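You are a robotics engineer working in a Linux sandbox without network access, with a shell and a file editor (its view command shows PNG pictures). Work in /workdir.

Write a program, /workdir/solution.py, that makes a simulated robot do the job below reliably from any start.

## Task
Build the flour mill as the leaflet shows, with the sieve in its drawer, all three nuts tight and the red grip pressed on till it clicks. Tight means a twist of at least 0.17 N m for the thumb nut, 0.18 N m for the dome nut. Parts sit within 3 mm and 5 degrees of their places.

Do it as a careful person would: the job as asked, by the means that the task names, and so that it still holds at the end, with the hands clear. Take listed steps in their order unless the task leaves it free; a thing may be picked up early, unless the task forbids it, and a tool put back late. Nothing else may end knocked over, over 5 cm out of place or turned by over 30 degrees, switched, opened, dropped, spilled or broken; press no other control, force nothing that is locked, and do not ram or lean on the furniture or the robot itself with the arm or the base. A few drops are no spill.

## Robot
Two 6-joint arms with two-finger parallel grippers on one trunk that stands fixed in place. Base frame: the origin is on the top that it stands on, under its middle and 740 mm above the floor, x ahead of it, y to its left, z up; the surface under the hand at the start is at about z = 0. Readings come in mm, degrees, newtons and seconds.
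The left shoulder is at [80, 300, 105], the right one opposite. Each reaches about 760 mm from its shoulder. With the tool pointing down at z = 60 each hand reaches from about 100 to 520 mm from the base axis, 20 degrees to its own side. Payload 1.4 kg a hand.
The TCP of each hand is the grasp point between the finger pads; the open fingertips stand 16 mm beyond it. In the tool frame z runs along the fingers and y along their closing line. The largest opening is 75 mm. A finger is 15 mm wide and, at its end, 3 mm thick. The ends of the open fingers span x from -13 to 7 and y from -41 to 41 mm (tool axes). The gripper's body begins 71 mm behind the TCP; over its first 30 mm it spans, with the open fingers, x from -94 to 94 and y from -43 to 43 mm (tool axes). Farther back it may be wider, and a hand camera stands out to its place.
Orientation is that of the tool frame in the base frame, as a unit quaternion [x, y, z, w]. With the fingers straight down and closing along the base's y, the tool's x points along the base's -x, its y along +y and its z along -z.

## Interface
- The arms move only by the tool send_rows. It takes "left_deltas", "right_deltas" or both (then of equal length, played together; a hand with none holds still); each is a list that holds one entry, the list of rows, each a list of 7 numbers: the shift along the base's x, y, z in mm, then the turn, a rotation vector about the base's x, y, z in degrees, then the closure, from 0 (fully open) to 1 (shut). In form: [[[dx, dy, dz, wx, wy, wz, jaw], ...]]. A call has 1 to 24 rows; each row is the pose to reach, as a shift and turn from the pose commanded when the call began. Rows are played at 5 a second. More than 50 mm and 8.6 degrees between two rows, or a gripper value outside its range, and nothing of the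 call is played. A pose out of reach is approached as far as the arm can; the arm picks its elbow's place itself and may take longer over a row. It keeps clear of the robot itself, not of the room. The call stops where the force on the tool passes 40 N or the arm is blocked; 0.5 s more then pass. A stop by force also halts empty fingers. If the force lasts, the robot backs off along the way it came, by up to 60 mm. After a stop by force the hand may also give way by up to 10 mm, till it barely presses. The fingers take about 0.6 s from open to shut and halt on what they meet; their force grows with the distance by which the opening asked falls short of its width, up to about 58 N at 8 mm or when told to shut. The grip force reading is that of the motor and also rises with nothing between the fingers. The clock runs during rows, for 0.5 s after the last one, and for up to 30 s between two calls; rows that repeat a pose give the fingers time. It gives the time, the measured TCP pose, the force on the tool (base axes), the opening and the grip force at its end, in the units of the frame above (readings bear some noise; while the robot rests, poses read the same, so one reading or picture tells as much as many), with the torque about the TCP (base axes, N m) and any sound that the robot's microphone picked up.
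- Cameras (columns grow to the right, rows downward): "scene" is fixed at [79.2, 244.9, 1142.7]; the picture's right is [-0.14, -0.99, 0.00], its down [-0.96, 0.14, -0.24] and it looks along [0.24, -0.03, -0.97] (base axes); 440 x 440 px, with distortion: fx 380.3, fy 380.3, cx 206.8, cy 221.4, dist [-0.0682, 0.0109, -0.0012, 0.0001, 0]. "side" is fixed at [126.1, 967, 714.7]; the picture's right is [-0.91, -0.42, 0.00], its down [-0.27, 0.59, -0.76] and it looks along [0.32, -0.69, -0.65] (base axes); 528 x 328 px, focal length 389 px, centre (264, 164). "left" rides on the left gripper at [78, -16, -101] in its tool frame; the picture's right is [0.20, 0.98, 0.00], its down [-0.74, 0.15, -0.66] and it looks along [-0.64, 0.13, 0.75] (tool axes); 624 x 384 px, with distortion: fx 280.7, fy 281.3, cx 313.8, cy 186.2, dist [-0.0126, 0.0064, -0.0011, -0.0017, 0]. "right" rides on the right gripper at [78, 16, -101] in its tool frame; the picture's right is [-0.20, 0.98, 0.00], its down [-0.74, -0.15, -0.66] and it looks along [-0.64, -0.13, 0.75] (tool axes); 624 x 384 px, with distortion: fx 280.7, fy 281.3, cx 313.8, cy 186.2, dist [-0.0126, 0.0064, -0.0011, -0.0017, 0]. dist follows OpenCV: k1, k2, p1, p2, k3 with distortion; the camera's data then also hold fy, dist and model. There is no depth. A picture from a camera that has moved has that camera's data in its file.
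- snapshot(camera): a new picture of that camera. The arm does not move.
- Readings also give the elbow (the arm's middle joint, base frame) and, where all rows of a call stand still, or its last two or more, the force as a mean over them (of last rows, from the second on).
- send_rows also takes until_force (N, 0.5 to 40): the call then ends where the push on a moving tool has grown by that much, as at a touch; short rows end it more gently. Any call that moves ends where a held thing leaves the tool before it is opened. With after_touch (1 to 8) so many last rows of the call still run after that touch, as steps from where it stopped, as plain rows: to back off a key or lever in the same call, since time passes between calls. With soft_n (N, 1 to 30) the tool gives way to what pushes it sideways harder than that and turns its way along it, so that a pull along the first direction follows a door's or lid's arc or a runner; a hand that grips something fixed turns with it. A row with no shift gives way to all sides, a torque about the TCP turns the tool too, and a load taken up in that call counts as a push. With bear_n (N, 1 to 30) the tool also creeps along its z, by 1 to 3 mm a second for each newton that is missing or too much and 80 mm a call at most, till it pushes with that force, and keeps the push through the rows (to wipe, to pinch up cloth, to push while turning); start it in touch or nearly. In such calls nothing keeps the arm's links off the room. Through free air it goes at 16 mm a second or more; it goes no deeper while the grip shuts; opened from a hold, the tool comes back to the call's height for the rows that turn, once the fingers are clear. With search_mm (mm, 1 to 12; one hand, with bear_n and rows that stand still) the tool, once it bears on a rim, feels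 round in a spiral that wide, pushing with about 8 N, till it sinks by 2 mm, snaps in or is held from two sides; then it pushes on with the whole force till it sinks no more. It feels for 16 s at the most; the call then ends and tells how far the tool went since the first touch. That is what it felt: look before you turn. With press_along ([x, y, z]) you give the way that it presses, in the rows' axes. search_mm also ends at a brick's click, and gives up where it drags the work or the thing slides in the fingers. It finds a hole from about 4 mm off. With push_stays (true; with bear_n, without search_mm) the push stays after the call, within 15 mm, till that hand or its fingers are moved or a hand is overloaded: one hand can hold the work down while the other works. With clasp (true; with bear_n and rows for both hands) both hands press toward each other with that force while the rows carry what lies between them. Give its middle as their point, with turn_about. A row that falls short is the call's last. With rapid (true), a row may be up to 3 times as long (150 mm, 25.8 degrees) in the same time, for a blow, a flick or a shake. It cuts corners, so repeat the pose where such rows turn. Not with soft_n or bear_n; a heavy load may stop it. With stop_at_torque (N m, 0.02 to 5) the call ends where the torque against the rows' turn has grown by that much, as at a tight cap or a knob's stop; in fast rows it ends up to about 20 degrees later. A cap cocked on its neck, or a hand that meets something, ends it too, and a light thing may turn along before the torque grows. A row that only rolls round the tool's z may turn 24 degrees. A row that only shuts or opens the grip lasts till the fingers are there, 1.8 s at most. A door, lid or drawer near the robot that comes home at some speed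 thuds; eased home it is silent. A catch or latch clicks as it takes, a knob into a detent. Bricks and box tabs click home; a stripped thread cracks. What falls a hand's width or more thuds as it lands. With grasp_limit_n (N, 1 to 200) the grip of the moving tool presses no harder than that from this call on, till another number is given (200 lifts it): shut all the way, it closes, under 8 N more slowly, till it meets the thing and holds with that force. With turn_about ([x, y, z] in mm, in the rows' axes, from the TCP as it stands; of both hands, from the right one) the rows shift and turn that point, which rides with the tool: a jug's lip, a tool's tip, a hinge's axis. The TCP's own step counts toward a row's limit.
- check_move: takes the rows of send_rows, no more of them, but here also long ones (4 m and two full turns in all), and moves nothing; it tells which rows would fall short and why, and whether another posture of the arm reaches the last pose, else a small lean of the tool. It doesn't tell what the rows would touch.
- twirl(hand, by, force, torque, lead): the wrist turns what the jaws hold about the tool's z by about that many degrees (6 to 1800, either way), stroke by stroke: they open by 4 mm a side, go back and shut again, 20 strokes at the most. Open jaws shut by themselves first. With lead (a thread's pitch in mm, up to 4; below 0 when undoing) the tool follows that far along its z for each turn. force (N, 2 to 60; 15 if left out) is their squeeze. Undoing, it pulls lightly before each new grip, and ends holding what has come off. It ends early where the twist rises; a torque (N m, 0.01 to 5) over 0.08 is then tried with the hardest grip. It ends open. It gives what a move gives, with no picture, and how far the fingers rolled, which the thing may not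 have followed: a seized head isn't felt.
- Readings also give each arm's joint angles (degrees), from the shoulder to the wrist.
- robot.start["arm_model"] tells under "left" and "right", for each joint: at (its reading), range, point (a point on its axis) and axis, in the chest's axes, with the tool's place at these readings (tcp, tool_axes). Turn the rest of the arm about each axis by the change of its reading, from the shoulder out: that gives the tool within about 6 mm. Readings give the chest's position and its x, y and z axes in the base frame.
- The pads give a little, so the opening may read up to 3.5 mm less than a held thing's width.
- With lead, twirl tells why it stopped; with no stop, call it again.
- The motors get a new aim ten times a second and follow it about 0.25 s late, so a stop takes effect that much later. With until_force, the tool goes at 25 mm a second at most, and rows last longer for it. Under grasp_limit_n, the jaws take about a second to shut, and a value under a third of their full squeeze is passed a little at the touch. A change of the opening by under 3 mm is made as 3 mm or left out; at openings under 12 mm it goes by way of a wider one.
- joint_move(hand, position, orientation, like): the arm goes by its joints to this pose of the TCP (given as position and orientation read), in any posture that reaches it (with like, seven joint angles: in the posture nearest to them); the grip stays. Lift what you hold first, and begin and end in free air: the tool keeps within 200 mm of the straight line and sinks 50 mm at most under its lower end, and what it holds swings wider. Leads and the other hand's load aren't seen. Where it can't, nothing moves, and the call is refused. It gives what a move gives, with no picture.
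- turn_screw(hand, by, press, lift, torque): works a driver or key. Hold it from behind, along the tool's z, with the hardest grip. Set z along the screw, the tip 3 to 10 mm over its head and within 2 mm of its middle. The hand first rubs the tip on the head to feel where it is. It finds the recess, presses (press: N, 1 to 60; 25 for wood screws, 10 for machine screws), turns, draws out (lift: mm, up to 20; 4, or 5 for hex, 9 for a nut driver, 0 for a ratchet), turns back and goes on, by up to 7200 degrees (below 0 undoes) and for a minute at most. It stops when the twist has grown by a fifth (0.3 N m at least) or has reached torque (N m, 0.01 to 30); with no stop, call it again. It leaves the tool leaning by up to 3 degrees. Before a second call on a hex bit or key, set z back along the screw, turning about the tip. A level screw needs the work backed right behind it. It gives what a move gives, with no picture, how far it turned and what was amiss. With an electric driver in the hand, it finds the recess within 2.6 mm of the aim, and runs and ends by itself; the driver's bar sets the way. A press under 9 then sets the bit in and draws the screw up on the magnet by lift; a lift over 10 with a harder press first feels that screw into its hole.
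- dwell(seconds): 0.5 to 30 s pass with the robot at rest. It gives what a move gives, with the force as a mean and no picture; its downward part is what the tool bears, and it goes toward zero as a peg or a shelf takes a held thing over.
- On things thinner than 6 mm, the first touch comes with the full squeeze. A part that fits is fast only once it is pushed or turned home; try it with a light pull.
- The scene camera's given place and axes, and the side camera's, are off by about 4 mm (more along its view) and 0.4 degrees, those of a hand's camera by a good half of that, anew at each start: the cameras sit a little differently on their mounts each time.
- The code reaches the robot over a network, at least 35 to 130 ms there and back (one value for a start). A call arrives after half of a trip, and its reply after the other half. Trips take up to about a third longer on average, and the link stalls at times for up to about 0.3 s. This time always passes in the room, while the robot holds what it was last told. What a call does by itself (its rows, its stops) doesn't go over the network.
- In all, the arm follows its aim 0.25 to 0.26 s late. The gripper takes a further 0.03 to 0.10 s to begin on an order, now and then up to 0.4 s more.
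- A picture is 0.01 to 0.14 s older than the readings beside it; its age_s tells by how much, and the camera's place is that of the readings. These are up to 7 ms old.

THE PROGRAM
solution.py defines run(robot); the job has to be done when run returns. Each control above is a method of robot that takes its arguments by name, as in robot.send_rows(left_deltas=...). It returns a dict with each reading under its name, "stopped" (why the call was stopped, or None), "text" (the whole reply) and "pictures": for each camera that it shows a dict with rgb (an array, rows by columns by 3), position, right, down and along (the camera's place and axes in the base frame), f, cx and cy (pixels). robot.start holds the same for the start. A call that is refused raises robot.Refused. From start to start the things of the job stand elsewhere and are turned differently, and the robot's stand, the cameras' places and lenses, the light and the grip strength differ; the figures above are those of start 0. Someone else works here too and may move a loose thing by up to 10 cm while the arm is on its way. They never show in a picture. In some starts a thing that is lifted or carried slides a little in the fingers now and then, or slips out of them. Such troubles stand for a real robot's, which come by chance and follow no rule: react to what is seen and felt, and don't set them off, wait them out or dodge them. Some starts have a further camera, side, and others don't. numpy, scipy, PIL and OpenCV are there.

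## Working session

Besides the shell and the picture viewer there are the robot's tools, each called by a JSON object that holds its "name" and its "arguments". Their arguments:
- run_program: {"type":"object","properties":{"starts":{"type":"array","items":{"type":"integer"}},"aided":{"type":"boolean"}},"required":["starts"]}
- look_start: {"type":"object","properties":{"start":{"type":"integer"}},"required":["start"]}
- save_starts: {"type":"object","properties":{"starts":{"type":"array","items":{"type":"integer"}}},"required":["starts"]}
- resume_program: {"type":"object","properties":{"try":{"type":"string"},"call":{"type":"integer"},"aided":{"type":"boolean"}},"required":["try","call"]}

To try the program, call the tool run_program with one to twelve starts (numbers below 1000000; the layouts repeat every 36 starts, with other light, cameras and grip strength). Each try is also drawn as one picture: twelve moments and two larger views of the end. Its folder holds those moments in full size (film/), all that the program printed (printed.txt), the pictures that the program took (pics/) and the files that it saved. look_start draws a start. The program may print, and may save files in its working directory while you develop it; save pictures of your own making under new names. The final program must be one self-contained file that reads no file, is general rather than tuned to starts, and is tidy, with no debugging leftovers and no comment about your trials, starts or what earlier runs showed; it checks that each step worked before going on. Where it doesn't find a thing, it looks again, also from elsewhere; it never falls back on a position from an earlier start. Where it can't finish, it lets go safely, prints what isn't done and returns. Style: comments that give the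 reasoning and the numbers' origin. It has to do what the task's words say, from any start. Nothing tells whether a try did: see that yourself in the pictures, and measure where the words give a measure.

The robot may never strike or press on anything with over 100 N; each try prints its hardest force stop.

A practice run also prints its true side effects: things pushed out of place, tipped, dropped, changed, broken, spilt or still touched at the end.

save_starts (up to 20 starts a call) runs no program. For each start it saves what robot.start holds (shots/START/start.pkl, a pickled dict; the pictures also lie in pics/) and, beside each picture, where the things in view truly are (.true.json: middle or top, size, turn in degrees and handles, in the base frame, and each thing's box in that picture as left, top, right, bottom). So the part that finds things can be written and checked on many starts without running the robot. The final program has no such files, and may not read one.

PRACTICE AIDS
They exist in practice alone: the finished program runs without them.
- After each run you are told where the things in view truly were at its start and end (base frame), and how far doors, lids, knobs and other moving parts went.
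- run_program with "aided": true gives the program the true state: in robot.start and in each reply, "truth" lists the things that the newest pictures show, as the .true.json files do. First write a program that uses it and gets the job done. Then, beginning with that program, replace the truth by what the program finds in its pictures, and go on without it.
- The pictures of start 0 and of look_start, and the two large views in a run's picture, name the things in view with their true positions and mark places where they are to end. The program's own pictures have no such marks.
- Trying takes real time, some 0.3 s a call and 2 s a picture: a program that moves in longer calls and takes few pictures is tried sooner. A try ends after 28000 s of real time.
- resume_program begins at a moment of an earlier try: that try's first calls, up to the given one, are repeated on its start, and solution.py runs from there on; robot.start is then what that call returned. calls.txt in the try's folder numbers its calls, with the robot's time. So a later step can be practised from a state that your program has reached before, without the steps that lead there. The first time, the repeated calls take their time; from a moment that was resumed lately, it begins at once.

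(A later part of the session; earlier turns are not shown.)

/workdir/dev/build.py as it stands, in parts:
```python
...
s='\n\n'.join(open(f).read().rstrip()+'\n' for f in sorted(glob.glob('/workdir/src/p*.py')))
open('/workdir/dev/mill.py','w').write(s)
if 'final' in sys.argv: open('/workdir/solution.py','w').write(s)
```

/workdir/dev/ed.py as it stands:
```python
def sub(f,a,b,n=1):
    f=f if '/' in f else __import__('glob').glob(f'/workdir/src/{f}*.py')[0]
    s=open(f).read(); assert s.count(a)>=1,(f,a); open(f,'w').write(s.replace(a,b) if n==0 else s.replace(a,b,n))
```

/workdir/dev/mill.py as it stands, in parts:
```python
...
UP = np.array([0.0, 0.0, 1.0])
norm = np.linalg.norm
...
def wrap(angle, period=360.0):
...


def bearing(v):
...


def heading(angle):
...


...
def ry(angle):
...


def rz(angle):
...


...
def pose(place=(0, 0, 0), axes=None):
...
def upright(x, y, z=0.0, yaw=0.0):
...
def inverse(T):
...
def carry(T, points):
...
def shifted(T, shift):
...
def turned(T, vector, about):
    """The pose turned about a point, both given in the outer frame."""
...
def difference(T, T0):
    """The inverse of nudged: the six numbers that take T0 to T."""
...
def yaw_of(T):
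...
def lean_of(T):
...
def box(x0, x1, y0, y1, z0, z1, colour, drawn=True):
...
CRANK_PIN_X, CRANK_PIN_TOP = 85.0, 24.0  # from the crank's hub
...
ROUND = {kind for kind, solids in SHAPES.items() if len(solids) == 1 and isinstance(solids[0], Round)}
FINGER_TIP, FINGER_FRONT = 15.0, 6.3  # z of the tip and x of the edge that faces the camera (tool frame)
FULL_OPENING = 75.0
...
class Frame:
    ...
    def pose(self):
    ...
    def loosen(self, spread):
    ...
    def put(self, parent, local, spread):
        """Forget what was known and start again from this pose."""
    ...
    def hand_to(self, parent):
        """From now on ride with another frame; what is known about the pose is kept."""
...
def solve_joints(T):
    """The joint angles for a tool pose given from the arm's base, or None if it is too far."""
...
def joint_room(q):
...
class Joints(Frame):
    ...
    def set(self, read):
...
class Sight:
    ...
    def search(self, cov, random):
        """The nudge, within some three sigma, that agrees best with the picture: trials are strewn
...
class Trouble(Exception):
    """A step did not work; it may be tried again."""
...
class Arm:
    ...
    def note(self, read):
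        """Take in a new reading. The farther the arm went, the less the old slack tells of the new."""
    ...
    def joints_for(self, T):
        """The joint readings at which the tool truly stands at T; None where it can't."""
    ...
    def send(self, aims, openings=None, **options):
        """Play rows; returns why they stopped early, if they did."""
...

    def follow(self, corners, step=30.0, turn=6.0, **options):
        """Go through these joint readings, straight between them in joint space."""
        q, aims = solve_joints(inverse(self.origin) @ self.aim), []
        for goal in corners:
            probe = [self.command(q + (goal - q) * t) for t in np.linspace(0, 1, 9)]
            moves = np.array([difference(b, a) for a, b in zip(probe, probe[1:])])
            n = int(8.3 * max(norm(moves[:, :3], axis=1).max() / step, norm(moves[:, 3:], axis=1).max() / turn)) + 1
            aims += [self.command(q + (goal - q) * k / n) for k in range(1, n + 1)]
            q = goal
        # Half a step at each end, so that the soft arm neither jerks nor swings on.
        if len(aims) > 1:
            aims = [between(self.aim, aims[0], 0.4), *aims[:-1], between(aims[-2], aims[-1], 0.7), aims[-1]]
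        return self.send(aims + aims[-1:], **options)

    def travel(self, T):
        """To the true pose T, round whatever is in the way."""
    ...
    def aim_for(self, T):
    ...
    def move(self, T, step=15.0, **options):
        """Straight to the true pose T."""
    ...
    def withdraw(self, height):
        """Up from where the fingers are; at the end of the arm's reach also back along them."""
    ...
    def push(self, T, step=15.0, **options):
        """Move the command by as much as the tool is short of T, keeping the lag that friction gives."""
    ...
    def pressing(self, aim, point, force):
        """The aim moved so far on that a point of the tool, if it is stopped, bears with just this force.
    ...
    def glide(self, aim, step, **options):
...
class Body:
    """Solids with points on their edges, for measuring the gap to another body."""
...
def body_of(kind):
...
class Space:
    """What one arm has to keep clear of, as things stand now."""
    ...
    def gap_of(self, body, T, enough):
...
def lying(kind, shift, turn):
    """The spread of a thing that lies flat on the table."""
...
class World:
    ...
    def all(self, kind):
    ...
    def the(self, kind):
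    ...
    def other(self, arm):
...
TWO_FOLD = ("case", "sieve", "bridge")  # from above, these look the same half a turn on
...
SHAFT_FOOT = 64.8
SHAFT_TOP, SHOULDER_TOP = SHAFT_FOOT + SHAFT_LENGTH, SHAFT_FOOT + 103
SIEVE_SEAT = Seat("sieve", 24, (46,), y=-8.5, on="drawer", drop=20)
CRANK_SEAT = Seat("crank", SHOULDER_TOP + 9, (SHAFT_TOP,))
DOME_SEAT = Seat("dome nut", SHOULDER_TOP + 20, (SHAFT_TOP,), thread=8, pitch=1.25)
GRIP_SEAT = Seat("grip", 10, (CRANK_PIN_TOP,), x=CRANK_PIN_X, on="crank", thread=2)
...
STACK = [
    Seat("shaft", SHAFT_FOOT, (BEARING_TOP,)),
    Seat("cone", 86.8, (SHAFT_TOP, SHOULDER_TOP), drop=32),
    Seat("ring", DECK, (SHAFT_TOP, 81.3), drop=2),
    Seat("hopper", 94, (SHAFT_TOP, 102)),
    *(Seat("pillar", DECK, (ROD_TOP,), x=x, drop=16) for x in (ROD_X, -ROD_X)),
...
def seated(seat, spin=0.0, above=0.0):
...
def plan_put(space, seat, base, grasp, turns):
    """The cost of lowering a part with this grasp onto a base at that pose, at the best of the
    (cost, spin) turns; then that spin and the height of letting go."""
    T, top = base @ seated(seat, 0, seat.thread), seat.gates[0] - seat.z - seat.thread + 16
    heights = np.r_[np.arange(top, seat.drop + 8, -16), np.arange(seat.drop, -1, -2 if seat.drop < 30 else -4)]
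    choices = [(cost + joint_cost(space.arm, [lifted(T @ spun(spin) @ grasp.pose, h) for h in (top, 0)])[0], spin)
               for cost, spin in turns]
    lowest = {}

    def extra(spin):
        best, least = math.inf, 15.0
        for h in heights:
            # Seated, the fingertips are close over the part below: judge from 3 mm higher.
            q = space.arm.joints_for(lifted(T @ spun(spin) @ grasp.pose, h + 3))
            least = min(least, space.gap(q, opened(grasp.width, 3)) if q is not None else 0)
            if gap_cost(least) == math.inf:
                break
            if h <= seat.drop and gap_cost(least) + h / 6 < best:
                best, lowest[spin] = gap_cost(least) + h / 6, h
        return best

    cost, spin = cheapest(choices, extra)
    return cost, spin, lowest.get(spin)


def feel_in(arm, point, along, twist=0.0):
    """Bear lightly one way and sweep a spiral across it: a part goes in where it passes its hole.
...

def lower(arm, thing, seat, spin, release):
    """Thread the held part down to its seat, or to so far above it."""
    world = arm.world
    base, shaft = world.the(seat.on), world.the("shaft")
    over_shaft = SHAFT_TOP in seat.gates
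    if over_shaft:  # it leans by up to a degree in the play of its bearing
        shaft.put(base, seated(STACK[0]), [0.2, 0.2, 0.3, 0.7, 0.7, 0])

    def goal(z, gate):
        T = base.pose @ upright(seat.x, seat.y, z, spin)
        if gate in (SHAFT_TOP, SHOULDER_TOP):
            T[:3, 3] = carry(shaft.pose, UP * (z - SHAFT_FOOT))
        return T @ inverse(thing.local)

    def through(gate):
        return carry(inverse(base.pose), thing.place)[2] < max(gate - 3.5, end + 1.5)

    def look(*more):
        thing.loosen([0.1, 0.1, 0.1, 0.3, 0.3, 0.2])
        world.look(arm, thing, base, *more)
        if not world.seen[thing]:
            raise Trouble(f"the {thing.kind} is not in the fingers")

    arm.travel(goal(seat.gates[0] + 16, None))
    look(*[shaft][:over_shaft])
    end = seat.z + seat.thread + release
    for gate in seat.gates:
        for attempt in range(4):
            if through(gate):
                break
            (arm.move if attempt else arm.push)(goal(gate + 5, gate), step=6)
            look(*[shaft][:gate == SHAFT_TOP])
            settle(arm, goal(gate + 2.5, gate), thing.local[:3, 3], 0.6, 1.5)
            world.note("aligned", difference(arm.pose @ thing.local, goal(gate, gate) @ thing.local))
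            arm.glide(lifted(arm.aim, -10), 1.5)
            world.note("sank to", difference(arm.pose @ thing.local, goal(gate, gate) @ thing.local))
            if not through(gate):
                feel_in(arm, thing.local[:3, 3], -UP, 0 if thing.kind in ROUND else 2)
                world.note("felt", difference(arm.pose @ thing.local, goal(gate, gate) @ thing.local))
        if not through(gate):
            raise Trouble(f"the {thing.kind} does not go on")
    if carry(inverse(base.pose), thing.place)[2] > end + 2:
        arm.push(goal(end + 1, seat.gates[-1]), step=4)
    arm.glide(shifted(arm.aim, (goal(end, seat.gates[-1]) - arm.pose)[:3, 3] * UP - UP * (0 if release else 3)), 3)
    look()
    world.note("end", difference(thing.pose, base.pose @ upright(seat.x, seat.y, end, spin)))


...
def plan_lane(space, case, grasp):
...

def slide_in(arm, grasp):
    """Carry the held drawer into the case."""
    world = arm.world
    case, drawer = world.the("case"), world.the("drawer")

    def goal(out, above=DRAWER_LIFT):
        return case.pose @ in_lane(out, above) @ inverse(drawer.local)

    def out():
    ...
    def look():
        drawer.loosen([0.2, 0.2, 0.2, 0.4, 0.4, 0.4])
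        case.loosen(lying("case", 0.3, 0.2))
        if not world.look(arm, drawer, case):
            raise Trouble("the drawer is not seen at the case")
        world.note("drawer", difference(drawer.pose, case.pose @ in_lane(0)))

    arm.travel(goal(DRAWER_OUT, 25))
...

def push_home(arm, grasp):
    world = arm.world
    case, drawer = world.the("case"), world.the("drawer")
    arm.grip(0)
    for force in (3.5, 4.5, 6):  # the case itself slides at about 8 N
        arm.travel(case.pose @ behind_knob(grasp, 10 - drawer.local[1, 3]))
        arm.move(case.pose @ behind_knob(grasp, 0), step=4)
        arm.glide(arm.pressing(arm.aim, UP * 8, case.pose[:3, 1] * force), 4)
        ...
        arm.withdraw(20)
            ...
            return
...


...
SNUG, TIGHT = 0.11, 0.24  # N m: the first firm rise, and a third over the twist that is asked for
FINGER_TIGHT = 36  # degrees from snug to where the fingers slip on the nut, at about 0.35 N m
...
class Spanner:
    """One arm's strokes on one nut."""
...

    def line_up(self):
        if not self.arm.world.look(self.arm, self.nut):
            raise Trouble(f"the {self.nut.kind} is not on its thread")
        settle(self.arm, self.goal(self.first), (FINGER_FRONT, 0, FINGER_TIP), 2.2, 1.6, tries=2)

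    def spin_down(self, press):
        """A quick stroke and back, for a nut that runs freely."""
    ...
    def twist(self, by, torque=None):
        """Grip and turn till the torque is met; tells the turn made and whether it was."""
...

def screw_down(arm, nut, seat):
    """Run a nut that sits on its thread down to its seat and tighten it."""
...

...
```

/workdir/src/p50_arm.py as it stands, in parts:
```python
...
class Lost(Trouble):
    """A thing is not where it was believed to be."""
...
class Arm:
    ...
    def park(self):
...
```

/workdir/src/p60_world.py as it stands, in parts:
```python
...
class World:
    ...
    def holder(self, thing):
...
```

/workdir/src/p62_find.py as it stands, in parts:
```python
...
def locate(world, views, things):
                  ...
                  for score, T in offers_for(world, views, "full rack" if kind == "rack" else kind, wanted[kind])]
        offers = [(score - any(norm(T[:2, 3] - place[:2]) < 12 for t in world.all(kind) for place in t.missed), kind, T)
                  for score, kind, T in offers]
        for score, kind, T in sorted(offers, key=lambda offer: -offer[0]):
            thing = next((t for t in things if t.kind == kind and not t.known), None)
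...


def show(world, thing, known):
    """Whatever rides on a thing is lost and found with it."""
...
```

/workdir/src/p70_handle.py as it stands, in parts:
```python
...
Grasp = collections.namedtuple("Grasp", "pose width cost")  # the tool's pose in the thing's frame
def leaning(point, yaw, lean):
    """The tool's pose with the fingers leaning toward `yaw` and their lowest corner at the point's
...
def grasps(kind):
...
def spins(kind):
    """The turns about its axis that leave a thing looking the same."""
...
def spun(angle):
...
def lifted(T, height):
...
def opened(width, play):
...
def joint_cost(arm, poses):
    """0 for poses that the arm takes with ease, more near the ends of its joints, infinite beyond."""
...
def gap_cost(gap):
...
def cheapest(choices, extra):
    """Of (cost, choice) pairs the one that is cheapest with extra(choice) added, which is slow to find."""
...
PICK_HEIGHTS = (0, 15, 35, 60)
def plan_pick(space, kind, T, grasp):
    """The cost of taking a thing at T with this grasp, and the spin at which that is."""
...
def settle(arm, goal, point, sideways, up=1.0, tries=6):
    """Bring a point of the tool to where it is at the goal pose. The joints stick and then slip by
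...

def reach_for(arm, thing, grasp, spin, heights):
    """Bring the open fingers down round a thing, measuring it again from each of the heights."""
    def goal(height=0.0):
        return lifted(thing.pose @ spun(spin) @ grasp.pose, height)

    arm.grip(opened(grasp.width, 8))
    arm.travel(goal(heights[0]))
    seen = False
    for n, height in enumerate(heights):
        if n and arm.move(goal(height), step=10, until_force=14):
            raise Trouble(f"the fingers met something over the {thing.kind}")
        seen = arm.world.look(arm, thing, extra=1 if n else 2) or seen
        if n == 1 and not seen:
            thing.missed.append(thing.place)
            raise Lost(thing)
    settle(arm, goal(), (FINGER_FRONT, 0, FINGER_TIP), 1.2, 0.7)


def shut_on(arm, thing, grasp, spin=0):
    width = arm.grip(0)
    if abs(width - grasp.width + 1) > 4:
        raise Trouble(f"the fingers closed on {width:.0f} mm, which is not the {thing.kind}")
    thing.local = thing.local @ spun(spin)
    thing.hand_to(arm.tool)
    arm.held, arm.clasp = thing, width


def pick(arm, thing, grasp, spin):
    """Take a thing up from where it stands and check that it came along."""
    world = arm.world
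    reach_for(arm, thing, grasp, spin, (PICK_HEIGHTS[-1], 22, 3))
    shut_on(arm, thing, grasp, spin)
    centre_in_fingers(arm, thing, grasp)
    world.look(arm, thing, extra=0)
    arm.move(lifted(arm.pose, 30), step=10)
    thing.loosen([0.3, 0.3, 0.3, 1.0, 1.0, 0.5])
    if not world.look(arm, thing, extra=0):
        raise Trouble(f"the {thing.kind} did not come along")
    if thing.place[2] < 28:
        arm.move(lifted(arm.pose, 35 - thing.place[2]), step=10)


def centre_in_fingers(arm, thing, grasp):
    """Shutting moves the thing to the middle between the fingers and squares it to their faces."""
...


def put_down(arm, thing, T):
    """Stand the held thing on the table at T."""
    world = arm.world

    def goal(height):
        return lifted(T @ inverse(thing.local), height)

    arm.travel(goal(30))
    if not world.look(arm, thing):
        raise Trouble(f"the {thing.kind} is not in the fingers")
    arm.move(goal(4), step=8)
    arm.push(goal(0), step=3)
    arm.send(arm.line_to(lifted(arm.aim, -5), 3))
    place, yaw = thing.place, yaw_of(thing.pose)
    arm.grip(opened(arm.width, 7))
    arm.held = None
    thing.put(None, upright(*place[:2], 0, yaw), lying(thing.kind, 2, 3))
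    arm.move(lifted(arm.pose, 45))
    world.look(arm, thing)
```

```bash
cd /workdir; export PYTHONPATH=$PYTHONPATH:/workdir/tmp:/workdir/dev:/workdir/src OMP_NUM_THREADS=1; python - <<'E'
from ed import sub
sub('p62','''        offers = [(score - any(norm(T[:2, 3] - place[:2]) < 12 for t in world.all(kind) for place in t.missed), kind, T)
                  for score, kind, T in offers]
        for score, kind, T in sorted(offers, key=lambda offer: -offer[0]):''','''        offers.sort(key=lambda offer: 0.7 * sum(t.misses(offer[2]) for t in world.all(offer[1])) - offer[0])
        for score, kind, T in offers:''')
sub('p30','''in vain
''','''in vain

    def misses(self, T):
        return sum(norm(T[:3, 3] - place) < 12 for place in self.missed)
''')
s=open('src/p70_handle.py').read()
a=s.index('def reach_for'); b=s.index('def centre_in_fingers'); c=s.index('def put_down')
s=s[:a]+'''def reach_for(arm, thing, grasp, spin, heights):
    """Bring the open fingers down round a thing, measuring it again from each of the heights."""
    def goal(height=0.0):
        return lifted(thing.pose @ spun(spin) @ grasp.pose, height)

    world = arm.world
    arm.grip(opened(grasp.width, 8))
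    arm.travel(goal(heights[0]))
    if not world.look(arm, thing):
        arm.move(goal(heights[0] - 12))
        # A thing that the search has found at the same place again is there, though it shows badly.
        if not world.look(arm, thing) and not thing.misses(thing.pose):
            raise Lost(thing)
    for height in heights[1:]:
        if arm.move(goal(height), step=10, until_force=14):
            raise Trouble(f"the fingers met something over the {thing.kind}")
        world.look(arm, thing, extra=1)
    settle(arm, goal(), (FINGER_FRONT, 0, FINGER_TIP), 1.2, 0.7)


def shut_on(arm, thing, grasp, spin=0):
    width = arm.grip(0)
    if abs(width - grasp.width + 1) > min(4, grasp.width * 0.6 + 1) or width < grasp.width / 2:
        arm.grip(opened(grasp.width, 8))
        raise Lost(thing, "is not between the fingers")
    thing.local = thing.local @ spun(spin)
    thing.hand_to(arm.tool)
    arm.held, arm.clasp = thing, width


def take_hold(arm, thing, grasp, spin):
    arm.world.other(arm).park()
    reach_for(arm, thing, grasp, spin, (PICK_HEIGHTS[-1], 22, 3))
    shut_on(arm, thing, grasp, spin)
    centre_in_fingers(arm, thing, grasp)
    arm.world.look(arm, thing, extra=0)


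def pick(arm, thing, grasp, spin):
    """Take a thing up from where it stands, and see how it then hangs in the fingers."""
    take_hold(arm, thing, grasp, spin)
    arm.move(lifted(arm.pose, 30), step=10)
    for _ in range(3):
        thing.loosen([0.3, 0.3, 0.3, 1.0, 1.0, 0.5])
        arm.world.look(arm, thing, extra=0)
        if thing.place[2] > 25:
            return
        arm.withdraw(36 - thing.place[2])


'''+s[b:c]+'''def put_down(arm, thing, T):
    """Stand the held thing on the table at T."""
    world = arm.world

    def goal(height):
        return lifted(T @ inverse(thing.local), height)

    arm.travel(goal(30))
    world.look(arm, thing)
    arm.move(goal(4), step=8)
    arm.push(goal(0), step=3)
    arm.glide(lifted(arm.aim, -5), 3)
    place, yaw = thing.place, yaw_of(thing.pose)
    arm.release(7)
    thing.put(None, upright(*place[:2], 0, yaw), lying(thing.kind, 2, 3))
    arm.withdraw(45)
    if not world.look(arm, thing):
        raise Lost(thing, "does not stand where it was put")
'''
open('src/p70_handle.py','w').write(s)
sub('p50','''    def follow(''','''    def release(self, play):
        """Open by so much a side. An aim that lies below what the load rests on is first taken back,
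        or the hand would sink by as much."""
        self.held = None
        self.glide(lifted(self.aim, max(0.0, self.read[2, 3] - self.aim[2, 3] - 1)), 5)
        self.grip(opened(self.width, play))

    def follow(''')
E
cat > src/p75_fetch.py <<'E'
# ----------------------------------------------------------------------------
# Getting a part into a hand, by way of a free spot if need be.
# ----------------------------------------------------------------------------


def best_pick(space, kind, T, choices):
    """Of (cost, grasp, ...) choices the cheapest for taking a thing at T: its cost, spin and the choice."""
    found = {}

    def extra(n):
        cost, found[n] = plan_pick(space, kind, T, choices[n][1])
        return cost

    cost, n = cheapest([(choice[0], n) for n, choice in enumerate(choices)], extra)
    return (cost, None, None) if n is None else (cost, found[n], choices[n])


def reach_cost(arm, kind, T, grasp):
    """What the joints alone say of a grasp on a thing at T, with a round thing facing the arm."""
    if kind in ROUND:
        T = pose(T[:3, 3], rz(arm.radial(T[:3, 3])))
    return joint_cost(arm, [T @ grasp.pose, lifted(T @ grasp.pose, PICK_HEIGHTS[-1])])[0]


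def free_spots(world, thing, reserved):
    """(cost, pose), best first, for places where the thing would stand well clear of all else. They
    lie where the kit lay, so they are on the table for sure."""
    body, spots = body_of(thing.kind), []
    space = Space(world.builder, [thing], reserved, alone=True)
    for x, y in itertools.product(range(130, 510, 20), range(-400, 620, 20)):
        far = [norm((x, y) - arm.origin[:2, 3]) for arm in (world.builder, world.helper)]
        if min(far) < 185 or far[0] > 570:
            continue
        for yaw in (0,) if thing.kind in ROUND else range(0, 360, 30):
            T = upright(x, y, 0, yaw) @ pose(-body.middle * (1, 1, 0))
            if (carry(T, body.points[::5])[:, :2] @ world.field[:, :2].T + world.field[:, 2]).max() < 5:
                gap = space.gap_of(body, T, 45.0)
                if gap < -body.reach / 3:
                    break
                if gap > 12:
                    spots.append(((45 - gap) / 8 + abs(far[0] - 330) / 100, T))
    return sorted(spots, key=lambda spot: spot[0])


def best_spot(world, thing, carriers, wanted, reserved):
    """Where to put a thing, and by which of the (cost, arm, grasp, ...) carriers, so that the building
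    arm can then take it by one of the wanted grasps. Failing that, any spot is a step on the way."""
    kind, builder, choices = thing.kind, world.builder, []
    spaces = {arm: Space(arm, [thing], alone=True) for arm in world.arms.values()}
    for cost, T in free_spots(world, thing, reserved):
        carrying = sorted((c[0] + reach_cost(c[1], kind, T, c[2]), n) for n, c in enumerate(carriers))
        if carrying[0][0] < math.inf:
            taking = min([40] + [g.cost + reach_cost(builder, kind, T, g) for g in wanted])
            choices += [(cost + more + taking, cost, T, carriers[n]) for more, n in carrying[:2]]
        if sum(choice[0] < 30 for choice in choices) > 60:
            break
    best = (math.inf, None, None)
    for _, cost, T, carrier in sorted(choices, key=lambda choice: choice[0])[:24]:
        putting, spin = plan_pick(spaces[carrier[1]], kind, T, carrier[2])
        cost += carrier[0] + putting
        if cost < best[0]:
            cost += min(40, best_pick(spaces[builder], kind, T, [(g.cost, g) for g in wanted])[0])
            best = (cost, T @ spun(spin), carrier) if cost < best[0] else best
    if best[1] is None:
        raise Trouble(f"no free spot for the {kind}")
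    world.note("spot", kind, best[2][1].side, best[1][:2, 3], round(yaw_of(best[1])), round(best[0], 1))
    return best[1:]


def relay(world, thing, wanted, reserved=()):
    """Move a thing to a free spot, with either arm."""
    carriers = []
    for arm in world.arms.values():
        space, choices = Space(arm, [thing], alone=True), [(g.cost / 2, g) for g in grasps(thing.kind)]
        for _ in range(4):
            cost, spin, choice = best_pick(space, thing.kind, thing.pose, choices)
            if choice:
                carriers.append((cost + 2 * (arm is not world.builder), arm, choice[1], spin))
                # The next ones should differ, so that they serve at other spots.
                choices = [c for c in choices if norm(difference(c[1].pose, choice[1].pose)) > 12]
    if not carriers:
        raise Trouble(f"neither hand gets at the {thing.kind}")
    T, (_, arm, grasp, spin) = best_spot(world, thing, carriers, wanted, reserved)
    pick(arm, thing, grasp, spin)
    put_down(arm, thing, T)


def grasp_of(arm):
    """The grasp that an arm truly has on what it holds."""
    return Grasp(inverse(arm.held.local), arm.clasp, 0)


def set_aside(arm):
    thing = arm.held
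    put_down(arm, thing, best_spot(arm.world, thing, [(0, arm, grasp_of(arm))], [], ())[0])


def ways_to_take(world, thing, plan):
    """The cheapest way to take a thing by a grasp that also serves at its goal, as (cost, arm, spin,
    grasp), and the grasps that would serve the building arm. plan(space, grasp) tells that cost."""
    ways, wanted = [], []
    for arm in (world.builder, world.helper):
        space = Space(arm, [thing], alone=True)
        choices = [(g.cost + plan(space, g), g) for g in grasps(thing.kind)]
        cost, spin, choice = best_pick(space, thing.kind, thing.pose, choices)
        ways.append((cost + 2 * (arm is not world.builder), arm, spin, choice and choice[1]))
        if arm is world.builder:
            wanted = [g._replace(cost=cost) for cost, g in sorted(choices, key=lambda c: c[0])[:8] if cost < math.inf]
    return min(ways, key=lambda way: way[0]), wanted


def fetch(world, thing, plan, reserved=()):
    """Get a thing into a hand, by a grasp that also serves at its goal. Returns that arm."""
    arm = world.holder(thing)
    if arm and plan(Space(arm, [thing]), grasp_of(arm)) < math.inf:
        return arm
    if arm:
        set_aside(arm)
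    for relays in range(3):
        (cost, arm, spin, grasp), wanted = ways_to_take(world, thing, plan)
        world.note("way", thing.kind, round(cost, 1), arm.side, grasp and round(180 - lean_of(grasp.pose)), [round(g.cost, 1) for g in wanted[:1]])
        # A grasp that is very cramped where the thing lies is worse than moving the thing once.
        if cost < (wanted[0].cost + 12 if wanted and not relays else math.inf):
            pick(arm, thing, grasp, spin)
            return arm
        if not wanted:
            break
        relay(world, thing, wanted, reserved)
    raise Trouble(f"no grasp takes the {thing.kind} to its place")
E
python - <<'E'
import sys; sys.path.insert(0,'/workdir/dev')
s=open('/workdir/src/p80_fit.py').read(); a=s.index('def lower(')
s=s[:a]+'''def lower(arm, thing, seat, spin, release):
    """Thread the held part down to its seat, or to so far above it."""
    world = arm.world
    base, shaft = world.the(seat.on), world.the("shaft")
    over_shaft = SHAFT_TOP in seat.gates
    if over_shaft:  # it leans by up to a degree in the play of its bearing
        shaft.put(base, seated(STACK[0]), [0.2, 0.2, 0.3, 0.7, 0.7, 0])

    def goal(z, gate):
        T = base.pose @ upright(seat.x, seat.y, z, spin)
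        if gate in (SHAFT_TOP, SHOULDER_TOP):
            T[:3, 3] = carry(shaft.pose, UP * (z - SHAFT_FOOT))
        return T @ inverse(thing.local)

    def through(gate):
        return threaded(world, thing, seat, max(gate - 3.5, end + 1.5))

    def look(*more):
        thing.loosen([0.1, 0.1, 0.1, 0.3, 0.3, 0.2])
        world.look(arm, thing, base, *more)
        return world.seen[base] is not False

    end = seat.z + seat.thread + release
    if not threaded(world, thing, seat, seat.gates[0]):
        arm.travel(goal(seat.gates[0] + 16, None))
        if not look(*[shaft][:over_shaft]):
            base.loosen(lying(base.kind, 6, 4))
            if not look():
                raise Lost(base)
    for gate in seat.gates:
        for attempt in range(4):
            if through(gate):
                break
            (arm.move if attempt else arm.push)(goal(gate + 5, gate), step=6)
            look(*[shaft][:gate == SHAFT_TOP])
            settle(arm, goal(gate + 2.5, gate), thing.local[:3, 3], 0.6, 1.5)
            world.note("aligned", difference(arm.pose @ thing.local, goal(gate, gate) @ thing.local))
            arm.glide(lifted(arm.aim, -10), 1.5)
            world.note("sank to", difference(arm.pose @ thing.local, goal(gate, gate) @ thing.local))
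            if not through(gate):
                feel_in(arm, thing.local[:3, 3], -UP, 0 if thing.kind in ROUND else 2)
                world.note("felt", difference(arm.pose @ thing.local, goal(gate, gate) @ thing.local))
        if not through(gate):
            raise Trouble(f"the {thing.kind} does not go on")
    if not threaded(world, thing, seat, end + 2):
        arm.push(goal(end + 1, seat.gates[-1]), step=4)
    arm.glide(shifted(arm.aim, (goal(end, seat.gates[-1]) - arm.pose)[:3, 3] * UP - UP * (0 if release else 3)), 3)
    look()
    world.note("end", difference(thing.pose, base.pose @ upright(seat.x, seat.y, end, spin)))


def threaded(world, thing, seat, below):
    """Is the part over its seat, with its foot below that height?"""
    x, y, z = carry(inverse(world.the(seat.on).pose), thing.place)
    return math.hypot(x - seat.x, y - seat.y) < 8 and seat.z - 12 < z < below


def let_go(arm, thing, seat, spin):
    """Open the fingers and see that the part is down on its seat, or on its thread."""
    world = arm.world
    base = world.the(seat.on)
    thing.hand_to(base)
    left, rest = thing.local, seated(seat, spin, seat.thread)
    arm.release(4)

    def expect():
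        if seat is CRANK_SEAT:  # its weight tips it in the play of its hole
            thing.put(base, rest @ pose(UP, ry(8)), [1.5, 1.5, 0.7, 2, 2, 4])
        else:
            play = 1.2 if seat.gates == (SHAFT_TOP,) else 0.4
            thing.put(base, rest, [play, play, 1.2, 0.7, 0.7, 0 if thing.kind in ROUND else 1.0])

    expect()
    seen = False
    for height in (10, max(25, seat.gates[0] - left[2, 3])):
        arm.withdraw(height)
        seen = seen or world.look(arm, thing, base) or world.seen[thing]
    off = difference(thing.local, rest)
    world.note("seated", seen, off)
    if not seen and search(world, thing):
        raise Trouble(f"the {thing.kind} has fallen off")
    if not seen:  # it was on its way down and is not on the table: its neighbours hide it
        expect()
        thing.known = True
    elif off[2] > 4 if seat is CRANK_SEAT else off[2] > 2.6 or norm(off[3:5]) > 4:
        raise Trouble(f"the {thing.kind} is not down")


def bring(world, thing, seat, turns=None):
    """Take a part and lower it to its seat at one of the (cost, spin) turns. Returns the arm and spin."""
    base = world.the(seat.on)
    turns = turns or [(0, spin) for spin in spins(thing.kind)]

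    def plan(space, grasp):
        return plan_put(space, seat, base.pose, grasp, turns)[0]

    arm = world.holder(thing)
    if threaded(world, thing, seat, seat.gates[0]):  # an earlier attempt has left it part way down
        if not arm:
            (cost, arm, spin, grasp), _ = ways_to_take(world, thing, lambda *_: 0)
            if cost == math.inf:
                raise Trouble(f"neither hand gets at the {thing.kind}")
            take_hold(arm, thing, grasp, spin)
        spin, release = yaw_of(inverse(base.pose) @ thing.pose), seat.drop
        spin = spin - wrap(spin, 180) if thing.kind in TWO_FOLD else spin
    else:
        arm = fetch(world, thing, plan)
        cost, spin, release = plan_put(Space(arm, [thing]), seat, base.pose, grasp_of(arm), turns)
        if cost == math.inf:
            raise Trouble(f"the {thing.kind} has shifted too far in the fingers")
    try:
        lower(arm, thing, seat, spin, release)
    except Lost as lost:
        if lost.thing is not thing or not threaded(world, thing, seat, seat.gates[0]):
            raise  # else it has only slid down to where it belongs
    return arm, spin


def fit_part(world, thing, seat, turns=None):
    arm, spin = bring(world, thing, seat, turns)
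    let_go(arm, thing, seat, spin)
'''
s=s.replace('''    T, top = base @ seated''','''    if seat is CRANK_SEAT and abs(grasp.pose[0, 3]) > CRANK_PIN_X / 2:  # held by its pin, it sags
        return math.inf, None, None
    T, top = base @ seated''')
open('/workdir/src/p80_fit.py','w').write(s)

s=open('/workdir/src/p82_drawer.py').read()
s=s.replace('''        if not world.look(arm, drawer, case):
            raise Trouble("the drawer is not seen at the case")
''','''        world.look(arm, drawer, case)
        if world.seen[case] is False and not world.look(arm, case):
            raise Lost(case)
''').replace('def slide_in(arm, grasp):','def slide_in(arm):')
s=s.replace('''    arm.held = None
    drawer.put(case, in_lane(stands, 0), [0.8, 2, 0.3, 0.3, 0.3, 0.8])
    arm.grip(opened(arm.width, 4))
''','''    arm.release(4)
    drawer.put(case, in_lane(stands, 0), [0.8, 2, 0.3, 0.3, 0.3, 0.8])
''')
s=s.replace('''def push_home(arm, grasp):
    world = arm.world
    case, drawer = world.the("case"), world.the("drawer")
    arm.grip(0)
''','''def push_home(world):
    arm, case, drawer = world.builder, world.the("case"), world.the("drawer")
    space = Space(arm, [drawer], alone=True)
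    grasp = cheapest([(g.cost, g) for g in grasps("drawer")], lambda g: plan_lane(space, case.pose, g))[1]
    if grasp is None:
        raise Trouble("no room to push the drawer")
    world.helper.park()
    arm.grip(0)
''')
s+='''

def fit_drawer(world):
    case, drawer = world.the("case"), world.the("drawer")
    if drawer.parent is not case:
        if not world.holder(drawer):
            make_site(world)
        slide_in(fetch(world, drawer, lambda space, g: plan_lane(space, case.pose, g), [(LANE, case.pose)]))
    push_home(world)
'''
open('/workdir/src/p82_drawer.py','w').write(s)

s=open('/workdir/src/p85_screw.py').read(); a=s.index('def screw_down(')
s=s[:a]+'''def screw_down(arm, nut, seat, attend=None):
    """Run a nut that sits on its thread down to its seat and tighten it. Before each stroke, attend
    is told how many millimetres are left."""
    spanner = Spanner(arm, nut)
    stroke = spanner.first - spanner.last
    arm.world.note("stroke", round(180 - lean_of(spanner.grasp)), spanner.first, spanner.last)

    def sink(turn):
        nut.local = lifted(nut.local, -turn / 360 * seat.pitch)
        nut.loosen([0, 0, 0.25, 0, 0, 0])

    spanner.approach()
    for n in range(int(16 * 360 / stroke)):
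        if n % 3 == 0 or nut.local[2, 3] - seat.z < 1.8:
            spanner.line_up()
        left = nut.local[2, 3] - seat.z
        arm.world.note("left", round(left, 2))
        if attend:
            attend(left)
        # The pictures give the height to half a millimetre; within that of the seat, go by feel.
        if left > 0.8 + stroke / 360 * seat.pitch and n * stroke / 360 < seat.thread / seat.pitch + 3:
            spanner.spin_down(6 if n < 3 else 0)  # some 3 N of push, till the thread has caught
            sink(stroke)
            continue
        turn, snug = spanner.twist(stroke, SNUG)
        arm.world.note("twist", round(turn), snug)
        sink(turn)
        for _ in range(3 if snug else 0):
            spanner.twist(FINGER_TIGHT)
            turn, tight = spanner.twist(20, TIGHT)
            arm.world.note("check", round(turn), tight)
            if tight and turn < 14:
                return spanner
    raise Trouble(f"the {nut.kind} does not get tight")


def tighten_thumb_nut(world, nut, seat):
    world.helper.park()
    screw_down(world.builder, nut, seat)
    world.builder.withdraw(30)
'''
s=s.replace('''    def line_up(self):
        if not self.arm.world.look(self.arm, self.nut):
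            raise Trouble(f"the {self.nut.kind} is not on its thread")
''','''    def approach(self):
        self.arm.grip(self.open)
        self.arm.travel(self.goal(self.first, 25))
        self.arm.world.look(self.arm, self.nut, self.nut.parent)
        self.arm.move(self.goal(self.first), step=8)

    def line_up(self):
        self.arm.world.look(self.arm, self.nut)
''')
open('/workdir/src/p85_screw.py','w').write(s)
E
cat > src/p87_crank.py <<'E'
# ----------------------------------------------------------------------------
# The crank. The shaft turns along with the dome nut, so the other hand holds
# the crank's pin meanwhile.
# ----------------------------------------------------------------------------


def steadying(world, T):
    """(cost, grasp) choices for the helping hand on the pin of a crank at T, judged by the joints and
    by how far round the shaft the hand stays from the building arm."""
    for lean, yaw in itertools.product(range(35, 80, 10), range(0, 360, 15)):
        point = np.array([CRANK_PIN_X, 0, 12.5]) + heading(yaw) * lean / 12  # a flat hand takes it deeper
        grasp = Grasp(leaning(point, yaw, lean), 8.0, 0)
        if abs(wrap(yaw + yaw_of(T) - world.helper.radial(T[:3, 3]))) > 70:
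            continue
        cost, _ = joint_cost(world.helper, [lifted(T @ grasp.pose, h) for h in (-12, 40)])
        palm = carry(T @ grasp.pose, (0, 0, -130)) - T[:3, 3]
        apart = abs(wrap(bearing(palm) - bearing(world.builder.origin[:3, 3] - T[:3, 3])))
        if cost < math.inf:
            yield cost + max(0, 125 - apart) / 8 + lean / 40, grasp


def best_steadying(world, T):
    space = Space(world.helper, [world.the("crank")], alone=True)

    def extra(grasp):
        return gap_cost(min(space.gap(world.helper.joints_for(lifted(T @ grasp.pose, h)), 24) for h in (-12, 10, 40)))

    return cheapest(steadying(world, T), extra)


def fit_crank(world):
    """It goes on where the helping hand can get at it, and clear of the rods, which it would droop on."""
    case = world.the("case")
    turns = [(best_steadying(world, case.pose @ seated(CRANK_SEAT, spin))[0], spin)
             for spin in range(0, 360, 10) if abs(wrap(spin, 180)) > 35]
    turns = sorted(turn for turn in turns if turn[0] < math.inf)[:10]
    world.note("crank turns", np.array(turns).T)
    if not turns:
        raise Trouble("the other hand would not get at the crank")
    fit_part(world, world.the("crank"), CRANK_SEAT, turns)


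def tighten_dome_nut(world):
    builder, helper = world.builder, world.helper
    case, crank, nut = world.the("case"), world.the("crank"), world.the("dome nut")
    builder.park()
    level = seated(CRANK_SEAT, yaw_of(crank.local))
    cost, grasp = best_steadying(world, case.pose @ level)
    if grasp is None:
        raise Trouble("the other hand can't get at the crank")
    world.note("steady", cost, round(180 - lean_of(grasp.pose)), round(yaw_of(crank.pose @ grasp.pose)))
    reach_for(helper, crank, grasp, 0, (40, 20, 8))
    if not 4 < helper.grip(0) < 11:
        raise Trouble("the fingers missed the crank's pin")
    # Tipped, the crank bites on the shaft and keeps that from turning.
    helper.glide(lifted(helper.aim, -6), 3)
    hold, raised = inverse(crank.pose) @ helper.pose, []

    def attend(left):
        """The nut would jam on the tipped crank's high side, so for the last turns the crank is held
        level, and pushed toward the shaft instead."""
        if left < 4 and not raised:
            raised.append(seated(CRANK_SEAT, yaw_of(crank.local)))
            T = case.pose @ raised[0]
            helper.move(T @ hold, step=3)
            settle(helper, T @ hold, UP * FINGER_TIP, 3, 1.5, tries=2)
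            helper.glide(shifted(helper.aim, -4 * T[:3, 0]), 3)
            crank.put(case, raised[0], [1, 1, 0.5, 2, 2, 2])

    screw_down(builder, nut, DOME_SEAT, attend)
    helper.release(6)
    helper.withdraw(35)
    crank.loosen([0.5, 0.5, 0.5, 3, 3, 4])
    seen = world.look(helper, crank)
    world.note("crank", seen, round(lean_of(crank.local), 1), crank.local[:3, 3], nut.local[:3, 3])
    builder.withdraw(30)
    helper.park()
    if lean_of(crank.local) > 4:
        raise Trouble("the crank is not clamped level")


def point_crank(world):
    """The leaflet shows the crank along the bridge, to the right. The tight nut turns it there."""
    arm, case, crank = world.builder, world.the("case"), world.the("crank")
    spanner = Spanner(arm, world.the("dome nut"))
    spanner.approach()
    for _ in range(10):
        crank.put(case, seated(CRANK_SEAT, yaw_of(crank.local)), [0.8, 0.8, 0.5, 1, 1, 8])
        world.look(arm, crank, case)
        off = wrap(yaw_of(crank.local) - 160) + 160  # only a small overshoot is turned back
        world.note("crank at", round(off, 1), world.seen[crank])
        if abs(off) < 2.5:
            arm.withdraw(30)
            return
        spanner.line_up()
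        turn, _ = spanner.twist(min(off, spanner.first - spanner.last))
        crank.local = spun(-turn) @ crank.local
    raise Trouble("the crank does not turn")


def fit_grip(world):
    crank, grip = world.the("crank"), world.the("grip")
    arm, spin = bring(world, grip, GRIP_SEAT)
    aim, point = arm.aim_for(crank.pose @ seated(GRIP_SEAT, spin) @ inverse(grip.local)), grip.local[:3, 3]
    world.heard = ""
    for force in (12, 18, 24, 30, 35):  # push fits take 6 to 30 N
        if arm.held and not world.heard:
            arm.glide(arm.pressing(aim, point, -UP * force), 6)
    world.note("heard", world.heard, force)
    clicked = bool(world.heard)
    arm.glide(aim, 8)
    let_go(arm, grip, GRIP_SEAT._replace(thread=0), spin)
    if not clicked and grip.local[2, 3] > GRIP_SEAT.z + 0.8:
        raise Trouble("the grip has not clicked")
E
cat > src/p90_site.py <<'E'
# ----------------------------------------------------------------------------
# The building site. The case is slid to where the arms reach all of the work,
# and loose parts are taken out of its way and out of the drawer's lane.
# ----------------------------------------------------------------------------

LANE = Body([box(-64, 64, -235, -75, 0, 60, "lane")], 12.0)
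# The case's turn against the building arm's line of sight. The bridge can be put on only with the rods
# within 55 degrees of that line, and the hand with the ring passes a rod only beyond 30 degrees.
FACINGS = {218: 0, 322: 0, 142: 1.5, 38: 2.5}


def on_the_way(T, goal, shift, turn):
    """The case's pose with these shares of the shift and of the turn to the goal done."""
    return upright(*(T + shift * (goal - T))[:2, 3], 0, yaw_of(T) + turn * wrap(yaw_of(goal) - yaw_of(T)))


def sweep(T, goal):
    """Poses that cover the case's way; its turn lags, as the fingers slip."""
    steps = int(max(norm((goal - T)[:2, 3]) / 25, abs(wrap(yaw_of(goal) - yaw_of(T))) / 12)) + 1
    return [on_the_way(T, goal, min(1.0, k / steps * lead), k / steps)
            for k in range(1, steps + 1) for lead in (1.0, 1.6)]


def site_cost(world, T):
    """What the arms' reach says of building the mill at T."""
    far, across = (norm((T - arm.origin)[:2, 3]) for arm in (world.builder, world.helper))
    facing = yaw_of(T) - world.builder.radial(T[:3, 3])
    off, cost = min((abs(wrap(facing - best)), cost) for best, cost in FACINGS.items())
    if not (235 < far < 450 and across < 770 and 30 < abs(wrap(facing, 180)) < 57):
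        return math.inf
    return cost + max(0, off - 8) ** 2 / 25 + (max(0, 290 - far, far - 415, (across - 700) / 2) / 15) ** 2


def plan_site(world):
    """The best pose for the case, and the loose things that are in the way there."""
    case, drawer = world.the("case"), world.the("drawer")
    start = case.pose
    loose = [t for t in world.things if t.known and not t.parent and t.kind not in ("case", "rack", "leaflet")]
    fixed = [(body_of(t.kind), t.pose) for t in world.all("leaflet") + world.all("rack") if t.known]
    bodies = [(body_of(t.kind), t.pose) for t in loose] + fixed + world.obstacles + world.clutter
    outlines = [np.unique(p[p[:, 2] < 80, :2].round(), axis=0) for p in (carry(T, b.points) for b, T in bodies)]
    owner = np.repeat(np.minimum(np.arange(len(bodies)), len(loose)), [len(points) for points in outlines])
    points = np.vstack(outlines)
    near = norm(points - start[:2, 3], axis=1) < 440
    points, owner = points[near], owner[near]

    def gaps(T, middle, half):
        """Of each outline point from a rectangle in the frame T."""
        return (np.abs((points - T[:2, 3]) @ T[:2, :2] - middle) - half).max(1)

    least = np.minimum(8, gaps(start, 0, 75) - 2)
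    goals = [(0, start)]
    for dx, dy in itertools.product(range(-160, 161, 16), repeat=2):
        x, y = start[:2, 3] + (dx, dy)
        radial = world.builder.radial(np.array([x, y, 0]))
        for yaw in [yaw_of(start)] + [radial + facing + off for facing in FACINGS for off in (0, 7, -7)]:
            goals.append((4 + math.hypot(dx, dy) / 40 + abs(wrap(yaw - yaw_of(start))) / 40, upright(x, y, 0, yaw)))
    blockers = {}

    def extra(n):
        T = goals[n][1]
        in_lane = owner[gaps(T, (0, -152), (62, 77)) < (8 if n else 4)]
        if len(loose) in in_lane:
            return math.inf
        swept = [owner[gaps(on, 0, 75) < least] for on in sweep(start, T)] if n else []
        blocking = set(np.concatenate([in_lane[in_lane != loose.index(drawer)], *swept]))
        if len(loose) in blocking:
            return math.inf
        blockers[n] = [loose[k] for k in sorted(blocking)]
        return sum(3 + body_of(thing.kind).reach / 30 for thing in blockers[n])

    def lane_cost(n):
        space = Space(world.builder, [case, drawer, *blockers[n]], [(body_of("case"), goals[n][1])], alone=True)
        return cheapest([(g.cost, g) for g in grasps("drawer")], lambda g: plan_lane(space, goals[n][1], g))[0]

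    choices = [(cost + site_cost(world, T), n) for n, (cost, T) in enumerate(goals)]
    choices = sorted((cost + extra(n), n) for cost, n in choices if cost < math.inf)
    cost, n = cheapest(choices[:60], lane_cost)
    if n is None:
        raise Trouble("no place to build the mill")
    world.note("site", round(cost, 1), start[:2, 3], round(yaw_of(start)), "to", goals[n][1][:2, 3], round(yaw_of(goals[n][1])), [t.kind for t in blockers[n]])
    return goals[n][1] if n else None, blockers[n]


def shift_case(world, goal):
    """Slide the case toward the goal pose, as far as one grasp allows. It weighs more than a hand may
    lift, so the hand only takes half of the weight, which halves the friction."""
    arm, case = world.builder, world.the("case")
    space, sense = Space(arm, [case], alone=True), np.sign(wrap(yaw_of(goal) - yaw_of(case.pose)))

    def reach(grasp):
        """The share of the way that the hand can go; it has to turn a third more than the case."""
        for share in np.linspace(0, 1.3, 14):
            T = on_the_way(case.pose, goal, min(share, 1), share) @ grasp.pose
            cost, qs = joint_cost(arm, [T, lifted(T, 30)])
            if cost == math.inf or space.gap(qs[0], FULL_OPENING) < 4:
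                return share - 0.1
        return 1.3

    # The slip should bring the rod toward the middle between the fingers.
    choices = [(14 - 10 * reach(g) + sense * wrap(yaw_of(g.pose), 180) / 24, g) for g in grasps("case")]
    _, _, choice = best_pick(space, "case", case.pose, [c for c in choices if reach(c[1]) > 0])
    if choice is None:
        raise Trouble("the hand can't get at the case")
    world.helper.park()
    reach_for(arm, case, choice[1], 0, (60, 25, 10))
    shut_on(arm, case, choice[1])
    level = arm.aim[2, 3]
    arm.glide(lifted(arm.aim, 26), 10)  # the arm gives about 0.45 N for each mm
    for _ in range(10):
        miss, turn = (goal - case.pose)[:3, 3] * (1, 1, 0), wrap(yaw_of(goal) - yaw_of(case.pose))
        slip = sense * wrap(yaw_of(inverse(case.pose) @ arm.pose), 180)
        world.note("case", miss, round(turn), round(slip))
        n, centre = int(max(norm(miss) / 8, abs(turn) / 3)) + 1, carry(arm.read, case.local[:3, 3])
        aims = [shifted(turned(arm.aim, UP * turn * k / n, centre), miss * k / n) for k in range(1, min(n, 11) + 1)]
        aims = list(itertools.takewhile(lambda T: joint_room(solve_joints(inverse(arm.origin) @ T)) > 2, aims))
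        if norm(miss) < 5 and abs(turn) < 3 or slip > 30 or not aims:
            break
        arm.send(aims + aims[-1:])
        case.loosen([1.5, 1.5, 1.5, 2, 2, 2 + min(abs(turn), 33) / 4])
        world.look(arm, case)
    arm.glide(pose((*arm.read[:2, 3], level), arm.read[:3, :3]), 10)
    arm.release(8)
    case.put(None, upright(*case.place[:2], 0, yaw_of(case.pose)), lying("case", 3, 3))
    world.look(arm, case)
    arm.withdraw(60)
    world.look(arm, case)


def make_site(world):
    case = world.the("case")
    for _ in range(14):
        goal, blockers = plan_site(world)
        if blockers:
            way = [] if goal is None else [(body_of("case"), T) for T in sweep(case.pose, goal)]
            goal = case.pose if goal is None else goal
            space = Space(world.builder, [case, *blockers], alone=True)
            thing = blockers[0]
            wanted = [g for g in grasps(thing.kind)
                      if (plan_lane(space, goal, g) < 4 if thing.kind == "drawer" else g.cost < 0.6)]
            relay(world, thing, wanted, way + [(LANE, goal)])
        elif goal is not None:
            shift_case(world, goal)
        else:
            return
    raise Trouble("the case does not get to its place")
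E
cat > src/p95_run.py <<'E'
# ----------------------------------------------------------------------------
# The job.
# ----------------------------------------------------------------------------


def steps(world):
    """The leaflet's steps in their order, as (what it is, how it is done)."""
    part = functools.partial
    yield "finding the parts", survey
    yield "the sieve", part(fit_part, thing=world.the("sieve"), seat=SIEVE_SEAT)
    yield "the drawer", fit_drawer
    unused = list(world.things)
    for seat in STACK[:STACK.index(CRANK_SEAT)]:
        thing = next(t for t in unused if t.kind == seat.kind)
        unused.remove(thing)
        yield f"the {seat.kind}", part(fit_part, thing=thing, seat=seat)
        if seat.pitch:
            yield f"tightening the {seat.kind}", part(tighten_thumb_nut, nut=thing, seat=seat)
    yield "the crank", fit_crank
    yield "the dome nut", part(fit_part, thing=world.the("dome nut"), seat=DOME_SEAT)
    yield "tightening the dome nut", tighten_dome_nut
    yield "pointing the crank", point_crank
    yield "the grip", fit_grip


def recover(world, trouble):
    """Get the empty hands clear, and find again what was lost."""
    for arm in world.arms.values():
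        if not arm.held and norm(arm.joints.read - PARKED[arm.side]) > 8:
            with contextlib.suppress(Trouble):
                arm.release(6)
                arm.withdraw(45)
    if isinstance(trouble, Lost):
        thing = trouble.thing
        thing.missed.append(thing.place)
        if thing.parent is None or thing.parent.kind == "rack":
            if not search(world, thing):
                show(world, thing, True)


def insist(world, step):
    """Do a step, with up to five attempts."""
    for attempt in range(5):
        try:
            return step(world)
        except Trouble as trouble:
            if attempt == 4:
                raise
            print(f"Trying again: {trouble}.")
            world.note("TROUBLE", trouble)
            with contextlib.suppress(Trouble):
                recover(world, trouble)


def run(robot):
    world = World(robot)
    todo = list(steps(world))
    try:
        while todo:
            insist(world, todo[0][1])
            del todo[0]
        print("The mill is built.")
    except Trouble as trouble:
        print(f"Giving up: {trouble}. Not done: {', '.join(name for name, _ in todo)}.")
    for arm in world.arms.values():
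        with contextlib.suppress(Trouble):
            if arm.held:
                set_aside(arm)
        with contextlib.suppress(Trouble):
            arm.park()
E
python dev/build.py; cat dev/build.py; sed -n '/def watchdog/,/^def [a-z]*(/p' dev/k.py | head; python -m pyflakes dev/mill.py 2>&1 | head
```

```text
"""concatenate src/p*.py -> dev/mill.py (library for dev) ; with 'final' also -> solution.py"""
import glob,sys
s='\n\n'.join(open(f).read().rstrip()+'\n' for f in sorted(glob.glob('/workdir/src/p*.py')))
open('/workdir/dev/mill.py','w').write(s)
if 'final' in sys.argv: open('/workdir/solution.py','w').write(s)
def watchdog(sec):
    import threading, os, sys, signal
    def boom(*a): raise TimeoutError('watchdog')
    try: signal.signal(signal.SIGALRM,boom); signal.alarm(int(sec))
    except ValueError: print('no signal')
    def die(): print('WATCHDOG',flush=True); os._exit(3)
    t=threading.Timer(sec+20,die); t.daemon=True; t.start()
python3.13: No module named pyflakes
```

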